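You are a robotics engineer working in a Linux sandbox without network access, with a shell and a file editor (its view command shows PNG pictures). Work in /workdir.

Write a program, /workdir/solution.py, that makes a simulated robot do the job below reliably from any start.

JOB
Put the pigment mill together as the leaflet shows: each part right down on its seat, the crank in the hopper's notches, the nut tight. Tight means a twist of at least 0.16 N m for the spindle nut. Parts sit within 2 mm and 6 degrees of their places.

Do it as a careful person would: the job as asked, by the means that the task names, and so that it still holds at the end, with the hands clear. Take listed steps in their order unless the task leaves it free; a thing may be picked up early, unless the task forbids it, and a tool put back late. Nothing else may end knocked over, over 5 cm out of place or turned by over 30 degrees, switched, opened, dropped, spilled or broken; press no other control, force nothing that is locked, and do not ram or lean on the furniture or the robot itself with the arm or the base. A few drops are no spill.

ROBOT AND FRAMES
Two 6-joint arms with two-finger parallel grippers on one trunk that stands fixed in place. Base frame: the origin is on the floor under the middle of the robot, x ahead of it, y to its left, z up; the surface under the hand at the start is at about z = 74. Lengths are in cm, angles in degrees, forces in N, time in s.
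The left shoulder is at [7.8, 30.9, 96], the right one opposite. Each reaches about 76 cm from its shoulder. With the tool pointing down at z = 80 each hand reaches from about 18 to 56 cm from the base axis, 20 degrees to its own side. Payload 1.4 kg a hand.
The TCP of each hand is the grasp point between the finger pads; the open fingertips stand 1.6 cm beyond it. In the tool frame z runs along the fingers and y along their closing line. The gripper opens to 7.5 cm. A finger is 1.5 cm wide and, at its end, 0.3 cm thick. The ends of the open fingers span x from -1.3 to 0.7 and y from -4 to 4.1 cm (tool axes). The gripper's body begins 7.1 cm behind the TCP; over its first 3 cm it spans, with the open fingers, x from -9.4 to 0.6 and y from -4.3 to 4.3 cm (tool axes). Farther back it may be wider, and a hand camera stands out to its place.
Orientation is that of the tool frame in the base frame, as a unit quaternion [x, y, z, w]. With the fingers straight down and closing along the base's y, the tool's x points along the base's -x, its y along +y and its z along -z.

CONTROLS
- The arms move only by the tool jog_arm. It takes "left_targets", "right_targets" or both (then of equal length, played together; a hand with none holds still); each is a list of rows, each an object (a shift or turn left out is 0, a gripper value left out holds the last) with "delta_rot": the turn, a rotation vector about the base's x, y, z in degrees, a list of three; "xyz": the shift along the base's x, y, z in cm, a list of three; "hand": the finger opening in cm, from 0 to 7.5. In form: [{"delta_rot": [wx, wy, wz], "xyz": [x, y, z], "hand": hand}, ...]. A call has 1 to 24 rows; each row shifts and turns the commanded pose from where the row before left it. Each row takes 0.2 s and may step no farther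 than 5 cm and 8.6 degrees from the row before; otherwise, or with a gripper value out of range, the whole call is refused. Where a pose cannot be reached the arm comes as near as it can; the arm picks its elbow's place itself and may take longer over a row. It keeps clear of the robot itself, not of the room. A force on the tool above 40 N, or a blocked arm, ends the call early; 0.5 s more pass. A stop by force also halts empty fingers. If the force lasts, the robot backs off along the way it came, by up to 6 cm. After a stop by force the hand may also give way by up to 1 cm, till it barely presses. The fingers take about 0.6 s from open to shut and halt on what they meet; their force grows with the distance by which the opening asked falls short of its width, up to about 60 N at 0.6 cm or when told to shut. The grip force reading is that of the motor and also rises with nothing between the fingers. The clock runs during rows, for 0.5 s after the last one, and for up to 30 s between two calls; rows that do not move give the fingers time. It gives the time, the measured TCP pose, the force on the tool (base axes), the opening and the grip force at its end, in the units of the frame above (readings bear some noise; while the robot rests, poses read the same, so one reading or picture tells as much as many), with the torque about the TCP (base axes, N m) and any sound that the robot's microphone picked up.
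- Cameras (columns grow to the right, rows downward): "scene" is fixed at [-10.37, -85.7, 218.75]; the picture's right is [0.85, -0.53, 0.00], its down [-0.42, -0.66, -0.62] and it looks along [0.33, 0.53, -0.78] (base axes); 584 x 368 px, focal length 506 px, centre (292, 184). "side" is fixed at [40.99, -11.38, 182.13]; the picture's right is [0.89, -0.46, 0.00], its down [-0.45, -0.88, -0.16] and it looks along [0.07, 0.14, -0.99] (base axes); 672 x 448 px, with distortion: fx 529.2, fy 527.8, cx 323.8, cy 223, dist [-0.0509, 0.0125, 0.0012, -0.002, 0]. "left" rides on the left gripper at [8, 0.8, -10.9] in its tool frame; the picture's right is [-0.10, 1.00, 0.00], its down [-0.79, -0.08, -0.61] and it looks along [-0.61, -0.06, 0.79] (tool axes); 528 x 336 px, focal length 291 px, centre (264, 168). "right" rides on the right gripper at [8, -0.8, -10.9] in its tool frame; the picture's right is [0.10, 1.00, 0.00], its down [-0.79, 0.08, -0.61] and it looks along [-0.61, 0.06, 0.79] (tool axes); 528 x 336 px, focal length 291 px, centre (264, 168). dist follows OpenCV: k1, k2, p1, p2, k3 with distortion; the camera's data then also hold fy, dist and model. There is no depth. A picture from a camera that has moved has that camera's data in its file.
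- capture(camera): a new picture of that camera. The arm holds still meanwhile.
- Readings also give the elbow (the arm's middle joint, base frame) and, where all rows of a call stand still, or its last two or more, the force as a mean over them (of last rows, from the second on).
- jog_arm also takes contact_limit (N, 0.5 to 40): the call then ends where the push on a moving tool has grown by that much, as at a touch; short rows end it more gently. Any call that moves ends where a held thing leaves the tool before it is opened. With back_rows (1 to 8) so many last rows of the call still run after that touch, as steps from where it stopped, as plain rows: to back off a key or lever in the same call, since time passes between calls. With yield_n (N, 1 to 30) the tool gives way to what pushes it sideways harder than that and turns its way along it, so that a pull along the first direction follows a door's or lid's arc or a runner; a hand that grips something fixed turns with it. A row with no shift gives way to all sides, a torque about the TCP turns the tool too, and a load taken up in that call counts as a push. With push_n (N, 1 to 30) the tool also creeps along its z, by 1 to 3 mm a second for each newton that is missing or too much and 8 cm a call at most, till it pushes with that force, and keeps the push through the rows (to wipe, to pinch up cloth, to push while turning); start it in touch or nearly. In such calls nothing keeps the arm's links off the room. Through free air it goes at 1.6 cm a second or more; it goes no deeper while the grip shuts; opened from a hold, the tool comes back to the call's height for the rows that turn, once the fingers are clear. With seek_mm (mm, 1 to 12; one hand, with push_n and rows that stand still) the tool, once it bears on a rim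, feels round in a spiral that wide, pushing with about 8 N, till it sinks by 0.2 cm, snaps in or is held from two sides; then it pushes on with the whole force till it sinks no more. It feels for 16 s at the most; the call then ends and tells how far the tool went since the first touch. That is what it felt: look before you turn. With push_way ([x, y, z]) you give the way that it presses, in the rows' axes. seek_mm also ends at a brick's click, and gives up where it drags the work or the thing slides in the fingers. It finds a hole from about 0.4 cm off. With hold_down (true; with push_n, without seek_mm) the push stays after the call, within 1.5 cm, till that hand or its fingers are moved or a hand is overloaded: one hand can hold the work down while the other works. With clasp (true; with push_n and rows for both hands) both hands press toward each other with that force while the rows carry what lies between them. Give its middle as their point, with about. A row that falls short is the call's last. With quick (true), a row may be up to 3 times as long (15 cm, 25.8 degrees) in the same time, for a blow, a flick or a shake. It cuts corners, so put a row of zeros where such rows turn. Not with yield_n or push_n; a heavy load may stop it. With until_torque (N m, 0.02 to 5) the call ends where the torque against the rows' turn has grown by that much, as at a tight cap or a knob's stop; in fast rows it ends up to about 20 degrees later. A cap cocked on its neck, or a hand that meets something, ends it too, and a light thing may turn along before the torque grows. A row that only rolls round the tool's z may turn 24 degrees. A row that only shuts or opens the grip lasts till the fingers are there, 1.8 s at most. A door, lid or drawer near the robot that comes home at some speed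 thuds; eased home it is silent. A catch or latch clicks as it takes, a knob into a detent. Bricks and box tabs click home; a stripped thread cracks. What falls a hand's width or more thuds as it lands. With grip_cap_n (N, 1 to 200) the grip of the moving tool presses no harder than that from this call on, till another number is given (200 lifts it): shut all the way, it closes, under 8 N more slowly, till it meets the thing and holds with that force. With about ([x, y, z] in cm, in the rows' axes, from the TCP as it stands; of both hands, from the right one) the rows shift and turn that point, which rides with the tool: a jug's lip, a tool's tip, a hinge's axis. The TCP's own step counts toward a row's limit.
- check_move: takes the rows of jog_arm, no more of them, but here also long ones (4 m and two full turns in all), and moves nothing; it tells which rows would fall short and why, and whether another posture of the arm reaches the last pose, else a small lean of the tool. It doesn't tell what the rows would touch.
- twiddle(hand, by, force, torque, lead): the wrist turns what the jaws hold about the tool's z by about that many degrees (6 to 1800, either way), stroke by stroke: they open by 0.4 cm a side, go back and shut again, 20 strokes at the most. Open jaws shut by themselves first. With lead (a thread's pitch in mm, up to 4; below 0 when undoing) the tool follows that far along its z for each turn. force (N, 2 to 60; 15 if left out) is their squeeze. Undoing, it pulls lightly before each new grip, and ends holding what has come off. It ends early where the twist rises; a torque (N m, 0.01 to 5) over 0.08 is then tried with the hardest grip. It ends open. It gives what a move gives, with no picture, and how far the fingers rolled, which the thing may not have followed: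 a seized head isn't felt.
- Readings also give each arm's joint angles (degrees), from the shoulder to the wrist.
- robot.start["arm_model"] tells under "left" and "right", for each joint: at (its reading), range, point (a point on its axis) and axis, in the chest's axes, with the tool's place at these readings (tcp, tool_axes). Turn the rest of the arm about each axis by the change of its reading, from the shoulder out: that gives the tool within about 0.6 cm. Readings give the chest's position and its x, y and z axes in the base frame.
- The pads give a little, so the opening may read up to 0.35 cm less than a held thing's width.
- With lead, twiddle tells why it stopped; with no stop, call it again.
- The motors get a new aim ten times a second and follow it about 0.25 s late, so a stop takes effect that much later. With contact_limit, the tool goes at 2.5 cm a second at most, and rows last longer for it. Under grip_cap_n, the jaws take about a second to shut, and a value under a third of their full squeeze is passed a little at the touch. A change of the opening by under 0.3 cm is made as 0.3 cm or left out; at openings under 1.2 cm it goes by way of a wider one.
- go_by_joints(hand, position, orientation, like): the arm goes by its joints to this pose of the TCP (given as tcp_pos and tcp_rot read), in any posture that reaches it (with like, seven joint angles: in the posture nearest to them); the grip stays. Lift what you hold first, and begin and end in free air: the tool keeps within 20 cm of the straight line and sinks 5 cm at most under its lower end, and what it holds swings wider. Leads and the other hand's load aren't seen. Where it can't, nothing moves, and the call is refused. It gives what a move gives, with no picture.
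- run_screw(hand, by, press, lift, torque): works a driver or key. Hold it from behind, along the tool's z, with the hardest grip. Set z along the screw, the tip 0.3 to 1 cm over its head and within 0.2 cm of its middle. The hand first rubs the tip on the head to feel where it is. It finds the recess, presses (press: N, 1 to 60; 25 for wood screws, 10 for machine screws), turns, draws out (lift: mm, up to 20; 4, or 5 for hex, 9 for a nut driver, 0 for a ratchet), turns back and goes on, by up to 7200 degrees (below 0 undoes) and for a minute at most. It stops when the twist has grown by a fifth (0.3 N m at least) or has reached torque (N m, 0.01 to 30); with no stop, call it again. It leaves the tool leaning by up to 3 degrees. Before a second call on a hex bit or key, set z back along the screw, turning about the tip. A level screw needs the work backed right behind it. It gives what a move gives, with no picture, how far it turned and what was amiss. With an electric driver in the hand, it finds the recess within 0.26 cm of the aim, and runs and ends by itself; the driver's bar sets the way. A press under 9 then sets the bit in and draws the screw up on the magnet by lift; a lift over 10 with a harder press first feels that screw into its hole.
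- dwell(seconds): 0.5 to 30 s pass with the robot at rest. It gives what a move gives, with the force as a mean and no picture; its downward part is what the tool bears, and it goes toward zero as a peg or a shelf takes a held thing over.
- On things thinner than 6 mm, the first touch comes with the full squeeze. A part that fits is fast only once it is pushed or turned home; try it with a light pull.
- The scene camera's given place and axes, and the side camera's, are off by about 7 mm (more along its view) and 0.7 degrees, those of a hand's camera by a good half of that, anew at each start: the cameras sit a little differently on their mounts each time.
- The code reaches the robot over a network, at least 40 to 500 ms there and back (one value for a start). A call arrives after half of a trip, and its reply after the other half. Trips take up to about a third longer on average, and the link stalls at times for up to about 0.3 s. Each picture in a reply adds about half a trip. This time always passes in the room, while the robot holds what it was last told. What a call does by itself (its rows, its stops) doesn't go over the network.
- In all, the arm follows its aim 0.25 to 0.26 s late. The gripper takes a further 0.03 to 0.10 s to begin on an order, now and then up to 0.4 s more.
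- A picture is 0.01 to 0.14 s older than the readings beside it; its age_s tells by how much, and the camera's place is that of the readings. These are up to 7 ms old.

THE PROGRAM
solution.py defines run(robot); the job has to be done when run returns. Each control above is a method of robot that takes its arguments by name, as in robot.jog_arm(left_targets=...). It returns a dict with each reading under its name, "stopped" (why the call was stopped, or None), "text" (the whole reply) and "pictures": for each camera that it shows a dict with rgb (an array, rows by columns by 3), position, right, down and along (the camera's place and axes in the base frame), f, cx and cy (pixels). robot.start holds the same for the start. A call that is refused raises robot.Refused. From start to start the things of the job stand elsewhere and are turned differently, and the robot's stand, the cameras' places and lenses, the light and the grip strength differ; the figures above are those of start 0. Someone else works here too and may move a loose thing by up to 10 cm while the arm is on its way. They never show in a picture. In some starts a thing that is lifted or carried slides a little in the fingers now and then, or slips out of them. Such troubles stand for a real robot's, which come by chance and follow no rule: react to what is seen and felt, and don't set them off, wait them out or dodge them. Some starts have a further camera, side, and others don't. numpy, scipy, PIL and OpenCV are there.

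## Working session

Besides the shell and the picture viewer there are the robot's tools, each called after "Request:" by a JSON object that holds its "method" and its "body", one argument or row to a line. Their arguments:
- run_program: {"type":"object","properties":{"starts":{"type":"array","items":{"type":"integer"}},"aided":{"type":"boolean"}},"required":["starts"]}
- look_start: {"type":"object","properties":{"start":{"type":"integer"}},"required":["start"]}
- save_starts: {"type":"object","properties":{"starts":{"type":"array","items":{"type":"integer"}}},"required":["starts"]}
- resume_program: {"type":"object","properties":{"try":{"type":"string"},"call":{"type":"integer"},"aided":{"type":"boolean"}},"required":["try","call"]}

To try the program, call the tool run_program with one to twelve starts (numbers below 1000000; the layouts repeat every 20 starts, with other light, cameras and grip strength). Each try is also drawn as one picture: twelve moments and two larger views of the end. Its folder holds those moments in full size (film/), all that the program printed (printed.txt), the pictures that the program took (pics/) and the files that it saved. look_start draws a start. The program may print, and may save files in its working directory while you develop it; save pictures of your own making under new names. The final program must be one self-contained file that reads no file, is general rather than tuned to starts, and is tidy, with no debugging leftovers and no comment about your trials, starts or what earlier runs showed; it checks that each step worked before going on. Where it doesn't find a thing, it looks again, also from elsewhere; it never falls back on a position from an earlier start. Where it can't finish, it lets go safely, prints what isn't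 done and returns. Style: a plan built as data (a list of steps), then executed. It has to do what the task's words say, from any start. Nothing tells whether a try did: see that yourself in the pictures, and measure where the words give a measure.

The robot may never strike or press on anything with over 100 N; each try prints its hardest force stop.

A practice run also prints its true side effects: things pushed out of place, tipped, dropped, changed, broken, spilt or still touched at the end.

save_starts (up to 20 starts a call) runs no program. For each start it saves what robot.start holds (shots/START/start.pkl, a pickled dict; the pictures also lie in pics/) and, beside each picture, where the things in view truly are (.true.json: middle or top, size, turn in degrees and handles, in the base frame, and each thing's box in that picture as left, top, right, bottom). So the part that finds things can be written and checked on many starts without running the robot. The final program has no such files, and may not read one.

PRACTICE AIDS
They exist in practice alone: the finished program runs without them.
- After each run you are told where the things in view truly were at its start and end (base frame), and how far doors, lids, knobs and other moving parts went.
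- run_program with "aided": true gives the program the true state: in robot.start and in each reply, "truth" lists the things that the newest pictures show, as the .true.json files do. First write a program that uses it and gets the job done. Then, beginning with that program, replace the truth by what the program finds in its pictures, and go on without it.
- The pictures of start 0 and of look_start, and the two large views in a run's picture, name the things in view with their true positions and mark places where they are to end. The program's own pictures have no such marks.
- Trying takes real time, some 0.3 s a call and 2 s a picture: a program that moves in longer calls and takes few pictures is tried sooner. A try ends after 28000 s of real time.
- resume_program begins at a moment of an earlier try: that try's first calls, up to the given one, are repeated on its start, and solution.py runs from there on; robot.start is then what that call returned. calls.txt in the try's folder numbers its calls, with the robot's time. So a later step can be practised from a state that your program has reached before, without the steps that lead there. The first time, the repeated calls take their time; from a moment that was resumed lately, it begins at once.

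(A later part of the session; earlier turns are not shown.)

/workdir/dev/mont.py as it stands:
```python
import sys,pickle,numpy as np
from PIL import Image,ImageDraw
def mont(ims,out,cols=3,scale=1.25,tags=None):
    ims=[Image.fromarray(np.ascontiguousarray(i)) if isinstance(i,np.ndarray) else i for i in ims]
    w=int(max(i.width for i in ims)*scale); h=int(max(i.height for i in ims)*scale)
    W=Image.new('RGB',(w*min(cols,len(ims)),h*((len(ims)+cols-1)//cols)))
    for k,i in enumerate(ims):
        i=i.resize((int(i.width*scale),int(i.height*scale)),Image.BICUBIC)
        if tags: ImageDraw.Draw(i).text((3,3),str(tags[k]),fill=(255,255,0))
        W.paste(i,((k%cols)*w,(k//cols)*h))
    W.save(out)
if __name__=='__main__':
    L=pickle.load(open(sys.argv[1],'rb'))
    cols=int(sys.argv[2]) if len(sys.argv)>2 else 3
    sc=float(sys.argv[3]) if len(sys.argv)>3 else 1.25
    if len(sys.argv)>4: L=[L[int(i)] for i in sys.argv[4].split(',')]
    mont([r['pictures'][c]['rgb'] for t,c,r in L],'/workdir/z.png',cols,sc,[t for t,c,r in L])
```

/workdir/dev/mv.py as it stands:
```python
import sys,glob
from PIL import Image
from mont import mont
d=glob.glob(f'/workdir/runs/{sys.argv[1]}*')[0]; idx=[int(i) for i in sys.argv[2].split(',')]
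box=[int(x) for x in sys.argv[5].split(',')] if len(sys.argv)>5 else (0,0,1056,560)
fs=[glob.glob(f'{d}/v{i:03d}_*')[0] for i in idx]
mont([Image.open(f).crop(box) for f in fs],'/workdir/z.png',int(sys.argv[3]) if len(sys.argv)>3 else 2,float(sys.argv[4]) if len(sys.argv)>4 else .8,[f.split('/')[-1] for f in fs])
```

Request:
{"method": "run_program", "body": {
  "starts": [4,5,6,7],
  "aided": true
}}

```text
start 4: the program ran to its end; ended at 424 s after 349 calls; force stops 0; side effects: none; picture: runs/012_start4/film.png
truly, at the start (base frame, cm): bedstone middle [52.0, 15.0, 76.3], turned -70.0 degrees; runner stone middle [52.0, -18.5, 76.8], turned -55.0 degrees; copper hopper middle [52.8, 25.5, 77.0], turned -30.0 degrees; crank middle [59.8, -29.0, 78.1], turned -90.0 degrees; spindle nut middle [51.4, -29.0, 76.0], turned -90.0 degrees
truly, at the end (base frame, cm): bedstone middle [54.5, -2.0, 80.9], turned -89.0 degrees; runner stone middle [54.5, -2.0, 83.4], turned 0.0 degrees; copper hopper middle [54.6, -2.0, 85.8], turned -91.0 degrees; crank middle [54.5, -2.4, 88.9], turned -90.0 degrees; spindle nut middle [54.5, -2.0, 89.3], turned -100.0 degrees; mill base middle [54.5, -2.0, 82.3], turned -90.0 degrees; kit board middle [57.8, -2.0, 75.0], turned -90.0 degrees
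RUE [54.5, -2.5, 89.0] yaw -90.0 tilt 2 foot 86.8 F [-8.3 -4.7  6.9] w 1.68
[ 299  360.9] 80 right attempt mill 0.69 beds 0.29! runn 0.63 copp 0.45 cran 0.73
[ 300  360.9] 81 left attempt mill 0.64 beds 0.44 runn 0.55 copp 0.57 spin 0.42 cran 0.73
[ 300  360.9]    crank rel [ 0.05  0.05 11.66] yaw -87.7 (mill 3.5) tilt [-0.15 -1.16] TRUE [54.5, -2.5, 88.9] yaw -90.0 tilt 0 foot 86.9 F [ 0.2  0.  -0.4] w 6.96
[ 300  360.9] SAVED 4
[ 300  360.9] PLAN spindle nut right [ 3.96 40.   30.  ] TRUE [51.4, -29.0, 76.0] yaw -90.0 tilt 0 foot 75.3
[ 304  368.4] 82 right approach mill 0.53 spin 0.64
[ 309  373.6] 83 right approach spin 0.67
[ 313  377.4] 84 right approach spin 0.70
[ 318  383.5] 85 right carry spin 0.65
[ 321  389.9] 86 right observe mill 0.55 copp 0.53 cran 0.69 spin 0.66
[ 322  389.9] 87 left observe mill 0.62 beds 0.50 runn 0.54 copp 0.55 cran 0.71 spin 0.57
[ 322  389.9]    spindle nut rel [ 0.14  0.28 16.24] yaw 33.7 (mill 3.5) tilt [ 0.04 -1.88] TRUE [54.7, -2.1, 92.2] yaw -60.0 tilt 1 foot 91.4 F [-5.2 -2.6 -1.1] w 3.09
[ 327  395.7] 88 right observe mill 0.46 runn 0.45 copp 0.56 cran 0.68 spin 0.65
[ 328  395.7] 89 left observe mill 0.62 beds 0.48 runn 0.53 copp 0.56 cran 0.71 spin 0.55
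[ 328  395.7]    spindle nut rel [ 0.3  -0.15 14.49] yaw 32.2 (mill 3.5) tilt [-0.45  0.7 ] TRUE [54.8, -2.3, 90.5] yaw -61.0 tilt 2 foot 89.7 F [ 4.1  2.1 -1.4] w 3.09
[ 331  399.2] 90 right observe mill 0.51 runn 0.49 copp 0.52 cran 0.70 spin 0.63
[ 332  399.2] 91 left observe mill 0.60 beds 0.52 runn 0.49 copp 0.56 cran 0.70 spin 0.59
[ 332  399.2]    spindle nut rel [-0.04  0.06 14.47] yaw 32.9 (mill 3.5) tilt [ 0.2  -0.12] TRUE [54.5, -2.2, 90.4] yaw -61.0 tilt 1 foot 89.7 F [ 3.1  1.4 -1.8] w 3.09
[ 336  404.9]     sink 13.17 behind 0.0 [-0.01  0.11] [0.3 0.4 6.6]
[ 337  404.9] 92 right observe mill 0.61 runn 0.52 copp 0.54 cran 0.63 spin 0.64
[ 338  404.9] 93 left observe mill 0.57 beds 0.44 runn 0.46 copp 0.49 cran 0.63 spin 0.58
[ 338  404.9]    spindle nut rel [-0.03  0.27 13.3 ] yaw 32.5 (mill 3.5) tilt [ 1.14 -0.68] TRUE [54.5, -2.0, 89.3] yaw -61.0 tilt 0 foot 88.5 F [0.3 0.4 6.6] w 3.09
[ 341  409.4]     sink 13.09 behind 0.27 [-0.01  0.32] [-12.8  -6.6  11.7]
[ 343  414.7]     swing hd -5.8 z 12.9 F [-9.9 -4.2  7.4] T [0.12 0.03 0.06] w 3.12 38.3 {'cran': -90.0, 'spin': -99.0, 'mill': -90.0}
[ 343  414.7] SAVED 5
Stopped: row 1 steps farther than a row can; nothing moved. Not done: run the nut down and tighten it; check that all parts sit right.

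start 5: the program ran to its end; ended at 385 s after 358 calls; force stops 0; side effects: none; picture: runs/012_start5/film.png
truly, at the start (base frame, cm): bedstone middle [52.0, 15.0, 76.3], turned -70.0 degrees; runner stone middle [52.0, -18.5, 76.8], turned -55.0 degrees; copper hopper middle [52.8, 25.5, 77.0], turned -30.0 degrees; crank middle [59.8, -29.0, 78.1], turned -90.0 degrees; spindle nut middle [51.4, -29.0, 76.0], turned -90.0 degrees
truly, at the end (base frame, cm): bedstone middle [54.5, -2.0, 80.9], turned -90.0 degrees; runner stone middle [54.6, -2.0, 83.4], turned 1.0 degrees; copper hopper middle [54.6, -2.0, 85.8], turned -88.0 degrees; crank middle [54.6, -2.4, 88.9], turned -87.0 degrees; spindle nut middle [54.5, -2.0, 89.3], turned 177.0 degrees; mill base middle [54.5, -2.0, 82.3], turned -90.0 degrees; kit board middle [57.8, -2.0, 75.0], turned -90.0 degrees
rank rel [ 0.05  0.11 11.63] yaw -87.8 (mill -0.3) tilt [ 0.3  -1.76] TRUE [54.5, -2.4, 88.9] yaw -87.0 tilt 0 foot 86.9 F [ 0.5 -0.9  0.6] w 6.93
[ 301  317.7] SAVED 4
[ 301  317.7] PLAN spindle nut right [ 1.69 40.   30.  ] TRUE [51.4, -29.0, 76.0] yaw -90.0 tilt 0 foot 75.3
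[ 306  325.2] 90 right approach mill 0.14? spin 0.64
[ 308  326.8] 91 right approach mill 0.21? spin 0.69
[ 310  328.2] 92 right approach spin 0.69
[ 313  331.9] 93 right carry spin 0.71
[ 316  337.4] 94 right observe mill 0.52 runn 0.36 copp 0.47 cran 0.66 spin 0.73
[ 317  337.4] 95 left observe mill 0.70 beds 0.45 runn 0.65 copp 0.56 cran 0.72 spin 0.57
[ 317  337.4]    spindle nut rel [-0.74  0.37 15.42] yaw 28.7 (mill -0.2) tilt [ 0.58 -0.38] TRUE [53.8, -1.9, 91.5] yaw -66.0 tilt 1 foot 90.7 F [-5.1 -3.2 -2.1] w 3.08
[ 319  339.4] 96 right observe mill 0.64 runn 0.48 copp 0.45 cran 0.66 spin 0.73
[ 320  339.4] 97 left observe mill 0.70 beds 0.47 runn 0.64 copp 0.57 cran 0.72 spin 0.50
[ 320  339.4]    spindle nut rel [ 0.1  -0.13 14.52] yaw 27.8 (mill -0.2) tilt [-0.58  1.14] TRUE [54.6, -2.2, 90.6] yaw -66.0 tilt 1 foot 89.8 F [-5.7 -3.1 -2.1] w 3.08
[ 331  349.7] 98 right observe mill 0.64 runn 0.47 copp 0.47 cran 0.69 spin 0.72
[ 332  349.7] 99 left observe mill 0.68 beds 0.49 runn 0.67 copp 0.57 cran 0.71 spin 0.49
[ 332  349.7]    spindle nut rel [ 0.01 -0.06 14.4 ] yaw 28.0 (mill -0.2) tilt [0.12 0.18] TRUE [54.5, -2.1, 90.5] yaw -66.0 tilt 0 foot 89.7 F [-4.7 -2.2 -1.5] w 3.08
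[ 336  354.4]     sink 13.16 behind 0.0 [-0.01  0.01] [-4.  -3.4  9.2]
[ 337  354.4] 100 right observe mill 0.67 runn 0.54 copp 0.47 cran 0.64 spin 0.72
[ 338  354.4] 101 left observe mill 0.65 beds 0.51 runn 0.58 copp 0.56 cran 0.67 spin 0.48
[ 338  354.4]    spindle nut rel [ 0.04  0.06 13.21] yaw 27.9 (mill -0.2) tilt [ 0.06 -0.09] TRUE [54.5, -2.0, 89.3] yaw -67.0 tilt 0 foot 88.5 F [-4.  -3.4  9.2] w 3.08
[ 341  358.2]     sink 12.93 behind 0.17 [0.11 0.16] [-8.9 -6.3 16.6]
[ 343  363.5]     swing hd -7.0 z 13.328 F [-7.8 -4.8 11.2] T [0.18 0.04 0.07] w 3.06 32.3 {'cran': -87.0, 'spin': -109.0, 'mill': -90.0}
[ 343  363.5] SAVED 5
[ 346  367.5] 102 right regrip_nut mill 0.51 beds 0.39 runn 0.54 copp 0.41 cran 0.62 spin 0.66
[ 352  376.4]     swing hd -6.4 z 13.195 F [-5.6 -3.8  1. ] T [-0.08  0.05  0.05] w 3.14 23.6 {'cran': -87.0, 'spin': 178.0, 'mill': -90.0}
Stopped: row 1 steps farther than a row can; nothing moved. Not done: run the nut down and tighten it; check that all parts sit right.

start 6: the program ran to its end; ended at 383 s after 344 calls; force stops 0; side effects: none; picture: runs/012_start6/film.png
truly, at the start (base frame, cm): bedstone middle [52.0, 15.0, 76.3], turned -70.0 degrees; runner stone middle [52.0, -18.5, 76.8], turned -55.0 degrees; copper hopper middle [52.8, 25.5, 77.0], turned -30.0 degrees; crank middle [59.8, -29.0, 78.1], turned -90.0 degrees; spindle nut middle [51.4, -29.0, 76.0], turned -90.0 degrees
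truly, at the end (base frame, cm): bedstone middle [54.5, -2.0, 80.9], turned -89.0 degrees; runner stone middle [54.5, -2.1, 83.4], turned -1.0 degrees; copper hopper middle [54.5, -2.1, 85.8], turned -90.0 degrees; crank middle [54.5, -2.4, 88.9], turned -90.0 degrees; spindle nut middle [54.5, -2.0, 89.3], turned -99.0 degrees; mill base middle [54.5, -2.0, 82.3], turned -90.0 degrees; kit board middle [57.8, -2.0, 75.0], turned -90.0 degrees
t 87.6 F [0.7 0.6 0.3] w 1.68
[ 290  319.9]     sink 11.45 behind 0.21 [0.15 0.06] [-4.4 -2.7  6.9]
[ 291  319.9] 83 right observe mill 0.67 beds 0.52 runn 0.59 copp 0.61 cran 0.67
[ 292  319.9] 84 left observe mill 0.72 beds 0.62 runn 0.56 copp 0.62 spin 0.69 cran 0.72
[ 292  319.9]    crank rel [ 0.11  0.06 11.66] yaw -90.3 (mill -0.7) tilt [ 0.62 -0.61] TRUE [54.5, -2.5, 88.9] yaw -90.0 tilt 1 foot 86.8 F [-4.4 -2.7  6.9] w 1.68
[ 296  325.4] 85 right attempt mill 0.64 runn 0.41 copp 0.55 cran 0.68
[ 297  325.4] 86 left attempt mill 0.76 beds 0.61 runn 0.60 copp 0.65 spin 0.68 cran 0.76
[ 297  325.4]    crank rel [ 0.08  0.12 11.65] yaw -90.4 (mill -0.8) tilt [-0.04 -1.05] TRUE [54.5, -2.5, 88.9] yaw -90.0 tilt 0 foot 86.9 F [-0.5  0.1  0.1] w 6.94
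[ 297  325.4] SAVED 4
[ 297  325.4] PLAN spindle nut right [ 1.11 40.   30.  ] TRUE [51.4, -29.0, 76.0] yaw -90.0 tilt 0 foot 75.3
[ 301  332.1] 87 right approach spin 0.66
[ 306  336.9] 88 right approach spin 0.68
[ 311  341.3] 89 right approach spin 0.70
[ 315  346.2] 90 right carry spin 0.63
[ 318  352.2] 91 right observe mill 0.49 copp 0.49 cran 0.73 spin 0.63
[ 319  352.2] 92 left observe mill 0.70 beds 0.66 runn 0.62 copp 0.57 cran 0.76 spin 0.63
[ 319  352.2]    spindle nut rel [-0.2  -0.32 15.6 ] yaw 33.7 (mill -0.8) tilt [-1.26  0.6 ] TRUE [54.2, -2.4, 91.7] yaw -60.0 tilt 2 foot 90.8 F [-7.5 -2.7 -2. ] w 3.1
[ 327  360.4] 93 right observe mill 0.47 runn 0.32? copp 0.46 cran 0.65 spin 0.67
[ 328  360.4] 94 left observe mill 0.70 beds 0.68 runn 0.61 copp 0.58 cran 0.75 spin 0.68
[ 328  360.4]    spindle nut rel [ 0.02  0.06 14.32] yaw 33.8 (mill -0.8) tilt [ 0.36 -0.5 ] TRUE [54.4, -2.0, 90.4] yaw -60.0 tilt 0 foot 89.6 F [-1.2 -0.1 -2. ] w 3.1
[ 332  365.4]     sink 13.1 behind 0.0 [0.03 0.09] [-4.7 -3.1  1.4]
[ 333  365.4] 95 right observe mill 0.59 runn 0.54 copp 0.43 cran 0.60 spin 0.63
[ 334  365.4] 96 left observe mill 0.70 beds 0.62 runn 0.65 copp 0.58 cran 0.73 spin 0.64
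[ 334  365.4]    spindle nut rel [ 0.01  0.19 13.29] yaw 34.0 (mill -0.8) tilt [-0.08 -0.8 ] TRUE [54.5, -2.0, 89.3] yaw -60.0 tilt 0 foot 88.5 F [-4.7 -3.1  1.4] w 3.1
[ 336  368.5]     sink 13.12 behind 0.14 [0.02 0.22] [-2.8 -1.3 11.5]
[ 338  373.9]     swing hd -6.8 z 13.054 F [-8.1 -3.8  7.3] T [0.02 0.12 0.09] w 3.1 35.4 {'cran': -90.0, 'spin': -98.0, 'mill': -90.0}
[ 338  373.9] SAVED 5
Stopped: row 1 steps farther than a row can; nothing moved. Not done: run the nut down and tighten it; check that all parts sit right.

start 7: the program ran to its end; ended at 274 s after 291 calls; force stops 0; side effects: none; picture: runs/012_start7/film.png
truly, at the start (base frame, cm): bedstone middle [52.0, 15.0, 76.3], turned -70.0 degrees; runner stone middle [52.0, -18.5, 76.8], turned -55.0 degrees; copper hopper middle [52.8, 25.5, 77.0], turned -30.0 degrees; crank middle [59.8, -29.0, 78.1], turned -90.0 degrees; spindle nut middle [51.4, -29.0, 76.0], turned -90.0 degrees
truly, at the end (base frame, cm): bedstone middle [54.5, -2.0, 80.9], turned -89.0 degrees; runner stone middle [54.5, -2.0, 83.4], turned 0.0 degrees; copper hopper middle [54.5, -2.1, 85.8], turned -90.0 degrees; crank middle [54.5, -2.4, 88.9], turned -89.0 degrees; spindle nut middle [54.4, -2.0, 89.3], turned -99.0 degrees; mill base middle [54.4, -2.0, 82.3], turned -90.0 degrees; kit board middle [57.8, -2.0, 75.0], turned -90.0 degrees
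tilt [ 0.08 -1.29] TRUE [54.5, -2.4, 88.9] yaw -89.0 tilt 0 foot 86.9 F [0.8 0.5 0.5] w 6.94
[ 233  216.9] SAVED 4
[ 233  216.9] PLAN spindle nut right [ 1.3 40.  30. ] TRUE [51.4, -29.0, 76.0] yaw -90.0 tilt 0 foot 75.3
[ 237  223.2] 74 right approach spin 0.65
[ 239  224.5] 75 right approach spin 0.69
[ 243  227.2] 76 right approach spin 0.72
[ 249  232.8] 77 right carry spin 0.71
[ 252  238.1] 78 right observe mill 0.61 copp 0.57 cran 0.73 spin 0.68
[ 253  238.1] 79 left observe mill 0.68 beds 0.51 runn 0.73 copp 0.53 cran 0.74 spin 0.57
[ 253  238.1]    spindle nut rel [-0.4   0.35 15.97] yaw 27.8 (mill 0.1) tilt [-0.23  0.77] TRUE [54.2, -2.0, 92.0] yaw -60.0 tilt 1 foot 91.2 F [-5.1 -3.5 -2.1] w 3.1
[ 262  245.4] 80 right observe mill 0.50 runn 0.40 copp 0.56 cran 0.67 spin 0.69
[ 263  245.4] 81 left observe mill 0.68 beds 0.51 runn 0.67 copp 0.58 cran 0.74 spin 0.65
[ 263  245.4]    spindle nut rel [ 0.19 -0.02 14.49] yaw 27.0 (mill 0.1) tilt [ 0.08 -0.91] TRUE [54.7, -2.3, 90.5] yaw -61.0 tilt 1 foot 89.7 F [-0.6 -1.3 -2.8] w 3.1
[ 271  251.7] 82 right observe mill 0.55 runn 0.19? copp 0.55 cran 0.68 spin 0.70
[ 272  251.7] 83 left observe mill 0.66 beds 0.46 runn 0.67 copp 0.57 cran 0.72 spin 0.66
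[ 272  251.7]    spindle nut rel [ 0.15 -0.15 14.56] yaw 26.9 (mill 0.1) tilt [ 0.23 -0.37] TRUE [54.5, -2.2, 90.6] yaw -61.0 tilt 0 foot 89.9 F [-3.4 -2.4 -2.3] w 3.1
[ 274  253.2] 84 right observe mill 0.55 copp 0.55 cran 0.67 spin 0.68
[ 275  253.2] 85 left observe mill 0.66 beds 0.49 runn 0.69 copp 0.57 cran 0.73 spin 0.62
[ 275  253.2]    spindle nut rel [ 0.05 -0.11 14.57] yaw 27.2 (mill 0.1) tilt [-0.19  0.48] TRUE [54.4, -2.2, 90.6] yaw -60.0 tilt 1 foot 89.8 F [-4.9 -3.3 -1.5] w 3.1
[ 279  257.2]     sink 13.17 behind 0.01 [ 0.08 -0.14] [-2.  -1.8  2.5]
[ 280  257.2] 86 right observe mill 0.52 runn 0.54 copp 0.54 cran 0.64 spin 0.68
[ 281  257.2] 87 left observe mill 0.65 beds 0.46 runn 0.64 copp 0.56 cran 0.70 spin 0.55
[ 281  257.2]    spindle nut rel [ 0.    0.15 13.29] yaw 27.5 (mill 0.1) tilt [-0.66 -0.95] TRUE [54.4, -2.0, 89.3] yaw -60.0 tilt 0 foot 88.5 F [-2.  -1.8  2.5] w 3.1
[ 283  259.6]     sink 13.19 behind 0.22 [-0.    0.12] [-1.3 -1.3 10.9]
[ 285  264.4]     swing hd -7.0 z 13.252 F [-8.1 -5.6  3.5] T [0.12 0.04 0.05] w 3.11 39.3 {'cran': -89.0, 'spin': -99.0, 'mill': -90.0}
[ 285  264.4] SAVED 5
Stopped: row 1 steps farther than a row can; nothing moved. Not done: run the nut down and tighten it; check that all parts sit right.
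```

```bash
cd /workdir; grep -h -E "find|S:|STOPPED|SOUND|Trying|PLAN" runs/012_start4/printed.txt runs/012_start5/printed.txt runs/012_start6/printed.txt runs/012_start7/printed.txt | cut -c1-260; ls -l --time-style=full-iso runs/012_start*/printed.txt
```

```text
[   2    3.8] 0 left find S:mill 0.53@[58.3  1.7 73.9] y4 t0 S:beds 0.76@[52.4 17.6 74. ] y32 t0 S:runn 0.78@[ 59.4 -15.3  73.8] y-46 t0 S:copp 0.47@[50.4 27.9 74.1] y-18 t0 S:cran 0.16 S:spin 0.16
[   4   15.5] 1 right find mill 0.39 beds 0.15! runn 0.14! copp 0.18! S:beds 0.45@[56.3 19.3 73.6] y18 t0 S:runn 0.53@[ 55.2 -15.8  73.7] y-60 t0 S:copp 0.00 S:cran 0.79@[ 62.7 -25.9  74.9] y-91 t2 S:spin 0.00
[   6   22.3] 2 left find mill 0.64 beds 0.11! copp 0.48 S:beds 0.82@[53.3 18.  73.8] y27 t0 S:spin 0.00
[   8   25.9] 3 right find mill 0.64 runn 0.60 cran 0.66 S:spin 0.49@[ 53.8 -26.1  74.1] y0 t0
[   8   25.9] PLAN bedstone left [ -6.64  40.   -20.8 ] TRUE [52.0, 15.0, 76.3] yaw -70.0 tilt 0 foot 75.3
[  33   58.1]    STOPPED stopped in row 8 (left hand): the held thing left the tool; the commanded pose is now the 
Trying again: the left hand was stopped: stopped in row 8 (left hand): the held thing left the tool; the commanded pose is now the measured one.
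[  37   63.2] 9 left find mill 0.69 runn 0.69 copp 0.58 cran 0.41 spin 0.53 S:beds 0.81@[53.5 17.8 74.6] y30 t0
[  37   63.2] PLAN bedstone left [ -6.45  40.   -26.03] TRUE [52.0, 14.9, 76.3] yaw -62.0 tilt 0 foot 75.3
[  83  115.0] 21 left observe mill 0.64 runn 0.74 cran 0.31! spin 0.52 beds 0.61 S:cran 0.64@[ 63.2 -25.2  75.8] y-87 t0
[ 100  133.9] PLAN runner stone right [-15.87  40.    58.12] TRUE [52.0, -18.5, 76.8] yaw -55.0 tilt 0 foot 75.3
[ 160  203.8] PLAN copper hopper left [ 21.69  40.   -59.15] TRUE [52.8, 25.5, 77.0] yaw -30.0 tilt 0 foot 75.3
[ 234  287.3] PLAN crank right [20.39 40.   -1.79] TRUE [59.8, -29.0, 78.1] yaw -90.0 tilt 0 foot 76.1
[ 300  360.9] PLAN spindle nut right [ 3.96 40.   30.  ] TRUE [51.4, -29.0, 76.0] yaw -90.0 tilt 0 foot 75.3
[   2    3.8] 0 left find S:mill 0.60@[50.4 -3.5 75.1] y-2 t0 S:beds 0.77@[50.5 13.6 75.3] y12 t0 S:runn 0.77@[ 45.4 -19.7  75.2] y25 t0 S:copp 0.45 S:cran 0.19 S:spin 0.21
[   4   15.0] 1 right find mill 0.51 beds 0.60 runn 0.69 S:copp 0.57@[50.9 24.4 77.1] y-33 t0 S:cran 0.79@[ 55.9 -29.8  78. ] y-92 t1 S:spin 0.64@[ 47.6 -30.1  77.1] y0 t0
[   4   15.0] PLAN bedstone left [-19.91  40.   -17.7 ] TRUE [52.0, 15.0, 76.3] yaw -70.0 tilt 0 foot 75.3
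[  10   27.7] PLAN bedstone left [-20.07  40.   -18.37] TRUE [52.0, 15.0, 76.3] yaw -70.0 tilt 0 foot 75.3
[  91  100.7] PLAN runner stone right [-18.44  40.    56.13] TRUE [52.0, -18.5, 76.8] yaw -55.0 tilt 0 foot 75.3
[ 153  164.2] PLAN copper hopper left [ 17.68  40.   300.48] TRUE [52.8, 25.5, 77.0] yaw -30.0 tilt 0 foot 75.3
[ 171  188.4]    STOPPED stopped in row 8 (left hand): the held thing left the tool; the commanded pose is now the 
Trying again: the left hand was stopped: stopped in row 8 (left hand): the held thing left the tool; the commanded pose is now the measured one.
[ 175  193.3] 52 left find mill 0.65 beds 0.58 runn 0.79 S:copp 0.45@[51.5 25.7 75. ] y-40 t0
[ 175  193.3] PLAN copper hopper left [ 10.64  40.   309.32] TRUE [52.7, 26.2, 77.0] yaw -39.0 tilt 0 foot 75.3
[ 232  250.1] PLAN crank right [16.98 40.    0.42] TRUE [59.8, -29.0, 78.1] yaw -90.0 tilt 0 foot 76.1
[ 246  266.0] 72 right approach spin 0.28! cran 0.75 S:spin 0.51@[ 49.8 -28.5  75.3] y-0 t1
[ 301  317.7] PLAN spindle nut right [ 1.69 40.   30.  ] TRUE [51.4, -29.0, 76.0] yaw -90.0 tilt 0 foot 75.3
[   2    3.7] 0 left find S:mill 0.69@[54.3 -1.6 75.1] y-14 t0 S:beds 0.81@[51.8 15.5 75.2] y19 t0 S:runn 0.76@[ 52.1 -18.1  75.1] y-56 t0 S:copp 0.48@[51.7 25.8 75.5] y-29 t0 S:cran 0.14 S:spin 0.20
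[   4   15.2] 1 right find mill 0.65 beds 0.83 runn 0.63 copp 0.67 S:cran 0.74@[ 59.1 -28.7  75.5] y-90 t0 S:spin 0.69@[ 50.6 -29.1  74.9] y0 t0
[   4   15.2] PLAN bedstone left [-10.39  40.   -21.09] TRUE [52.0, 15.0, 76.3] yaw -70.0 tilt 0 foot 75.3
[  79   94.3] PLAN runner stone right [-17.92  40.    55.24] TRUE [52.0, -18.5, 76.8] yaw -55.0 tilt 0 foot 75.3
[ 135  154.7] PLAN copper hopper left [ 18.2   40.   -59.95] TRUE [52.8, 25.5, 77.0] yaw -30.0 tilt 0 foot 75.3
[ 218  239.4] PLAN crank right [17.48 40.   -0.12] TRUE [59.8, -29.0, 78.1] yaw -90.0 tilt 0 foot 76.1
[ 233  258.0]    STOPPED stopped in row 1 (right hand): the held thing left the tool; the commanded pose is now the
Trying again: the right hand was stopped: stopped in row 1 (right hand): the held thing left the tool; the commanded pose is now the measured one.
[ 238  265.0] 68 right find mill 0.64 beds 0.60 runn 0.44 spin 0.63 S:cran 0.77@[ 58.2 -29.   76.2] y-91 t1
[ 238  265.0] PLAN crank right [17.05 40.    0.14] TRUE [59.2, -29.3, 78.1] yaw -90.0 tilt 0 foot 76.1
[ 297  325.4] PLAN spindle nut right [ 1.11 40.   30.  ] TRUE [51.4, -29.0, 76.0] yaw -90.0 tilt 0 foot 75.3
[   2    3.6] 0 left find S:mill 0.62@[54.  -2.6 74.6] y3 t0 S:beds 0.79@[52.4 14.4 74.5] y18 t0 S:runn 0.80@[ 50.8 -19.2  74.5] y-60 t0 S:copp 0.47@[53.1 24.9 74.8] y-33 t0 S:cran 0.24 S:spin 0.22
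[   4   14.2] 1 right find mill 0.70 beds 0.83 runn 0.77 copp 0.67 S:cran 0.76@[ 59.3 -28.9  76.1] y-91 t1 S:spin 0.67@[ 51.  -29.4  75.3] y0 t0
[   4   14.2] PLAN bedstone left [-18.45  40.   -17.65] TRUE [52.0, 15.0, 76.3] yaw -70.0 tilt 0 foot 75.3
[  64   67.8] PLAN runner stone right [-18.17  40.    56.28] TRUE [52.0, -18.5, 76.8] yaw -55.0 tilt 0 foot 75.3
[ 112  112.2] PLAN copper hopper left [ 18.38  40.   -59.84] TRUE [52.8, 25.5, 77.0] yaw -30.0 tilt 0 foot 75.3
[ 172  165.4] PLAN crank right [17.47 40.    0.68] TRUE [59.8, -29.0, 78.1] yaw -90.0 tilt 0 foot 76.1
[ 233  216.9] PLAN spindle nut right [ 1.3 40.  30. ] TRUE [51.4, -29.0, 76.0] yaw -90.0 tilt 0 foot 75.3
-rw-r--r-- 1 agent agent 14357 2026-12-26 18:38:16.051399328 +0000 runs/012_start4/printed.txt
-rw-r--r-- 1 agent agent 16245 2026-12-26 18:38:25.594485488 +0000 runs/012_start5/printed.txt
-rw-r--r-- 1 agent agent 15162 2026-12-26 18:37:54.031417276 +0000 runs/012_start6/printed.txt
-rw-r--r-- 1 agent agent 13636 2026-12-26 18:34:50.006186987 +0000 runs/012_start7/printed.txt
```

View /workdir/runs/012_start4/film.png

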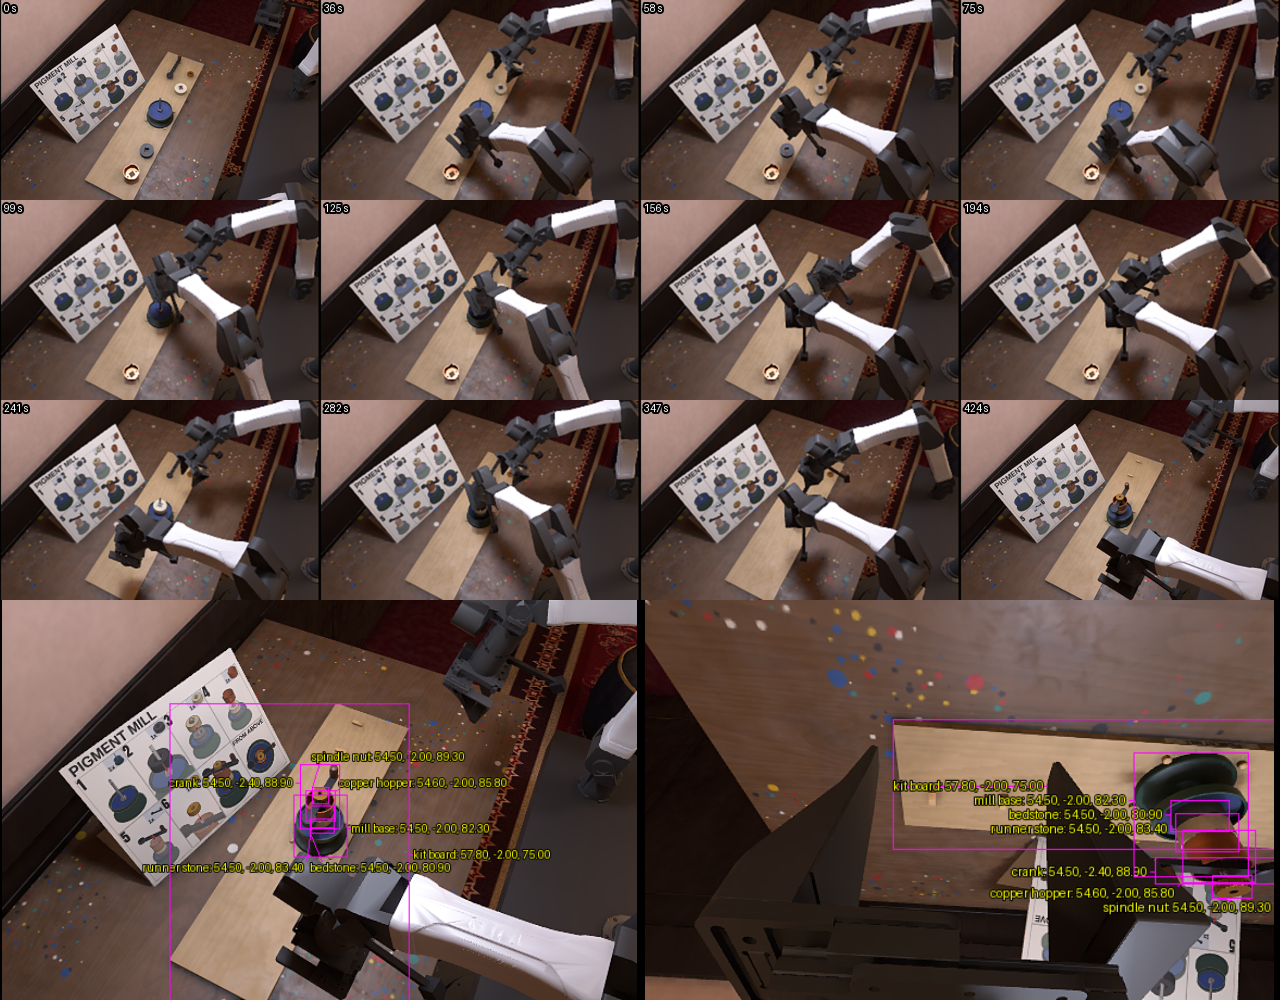

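```bash
cd /workdir; ls runs/012_start4/pics | head; cat runs/012_start4/pics/$(ls runs/012_start4/pics | grep json | head -1); cd dev; python3 mv.py 012_start4 0,1,2,3 2 0.7
```

```text
000_left.json
000_left.png
000_right.json
000_right.png
000_scene.json
000_scene.png
000_side.json
000_side.png
002_left.json
002_left.png
{"position": [19.56, 44.17, 109.29], "right": [0.089, 0.996, 0.0032], "down": [0.7932, -0.0728, 0.6046], "along": [0.6025, -0.0512, -0.7965], "f": 290.7, "cx": 264.0, "cy": 168.0, "age_s": 0.019}
```

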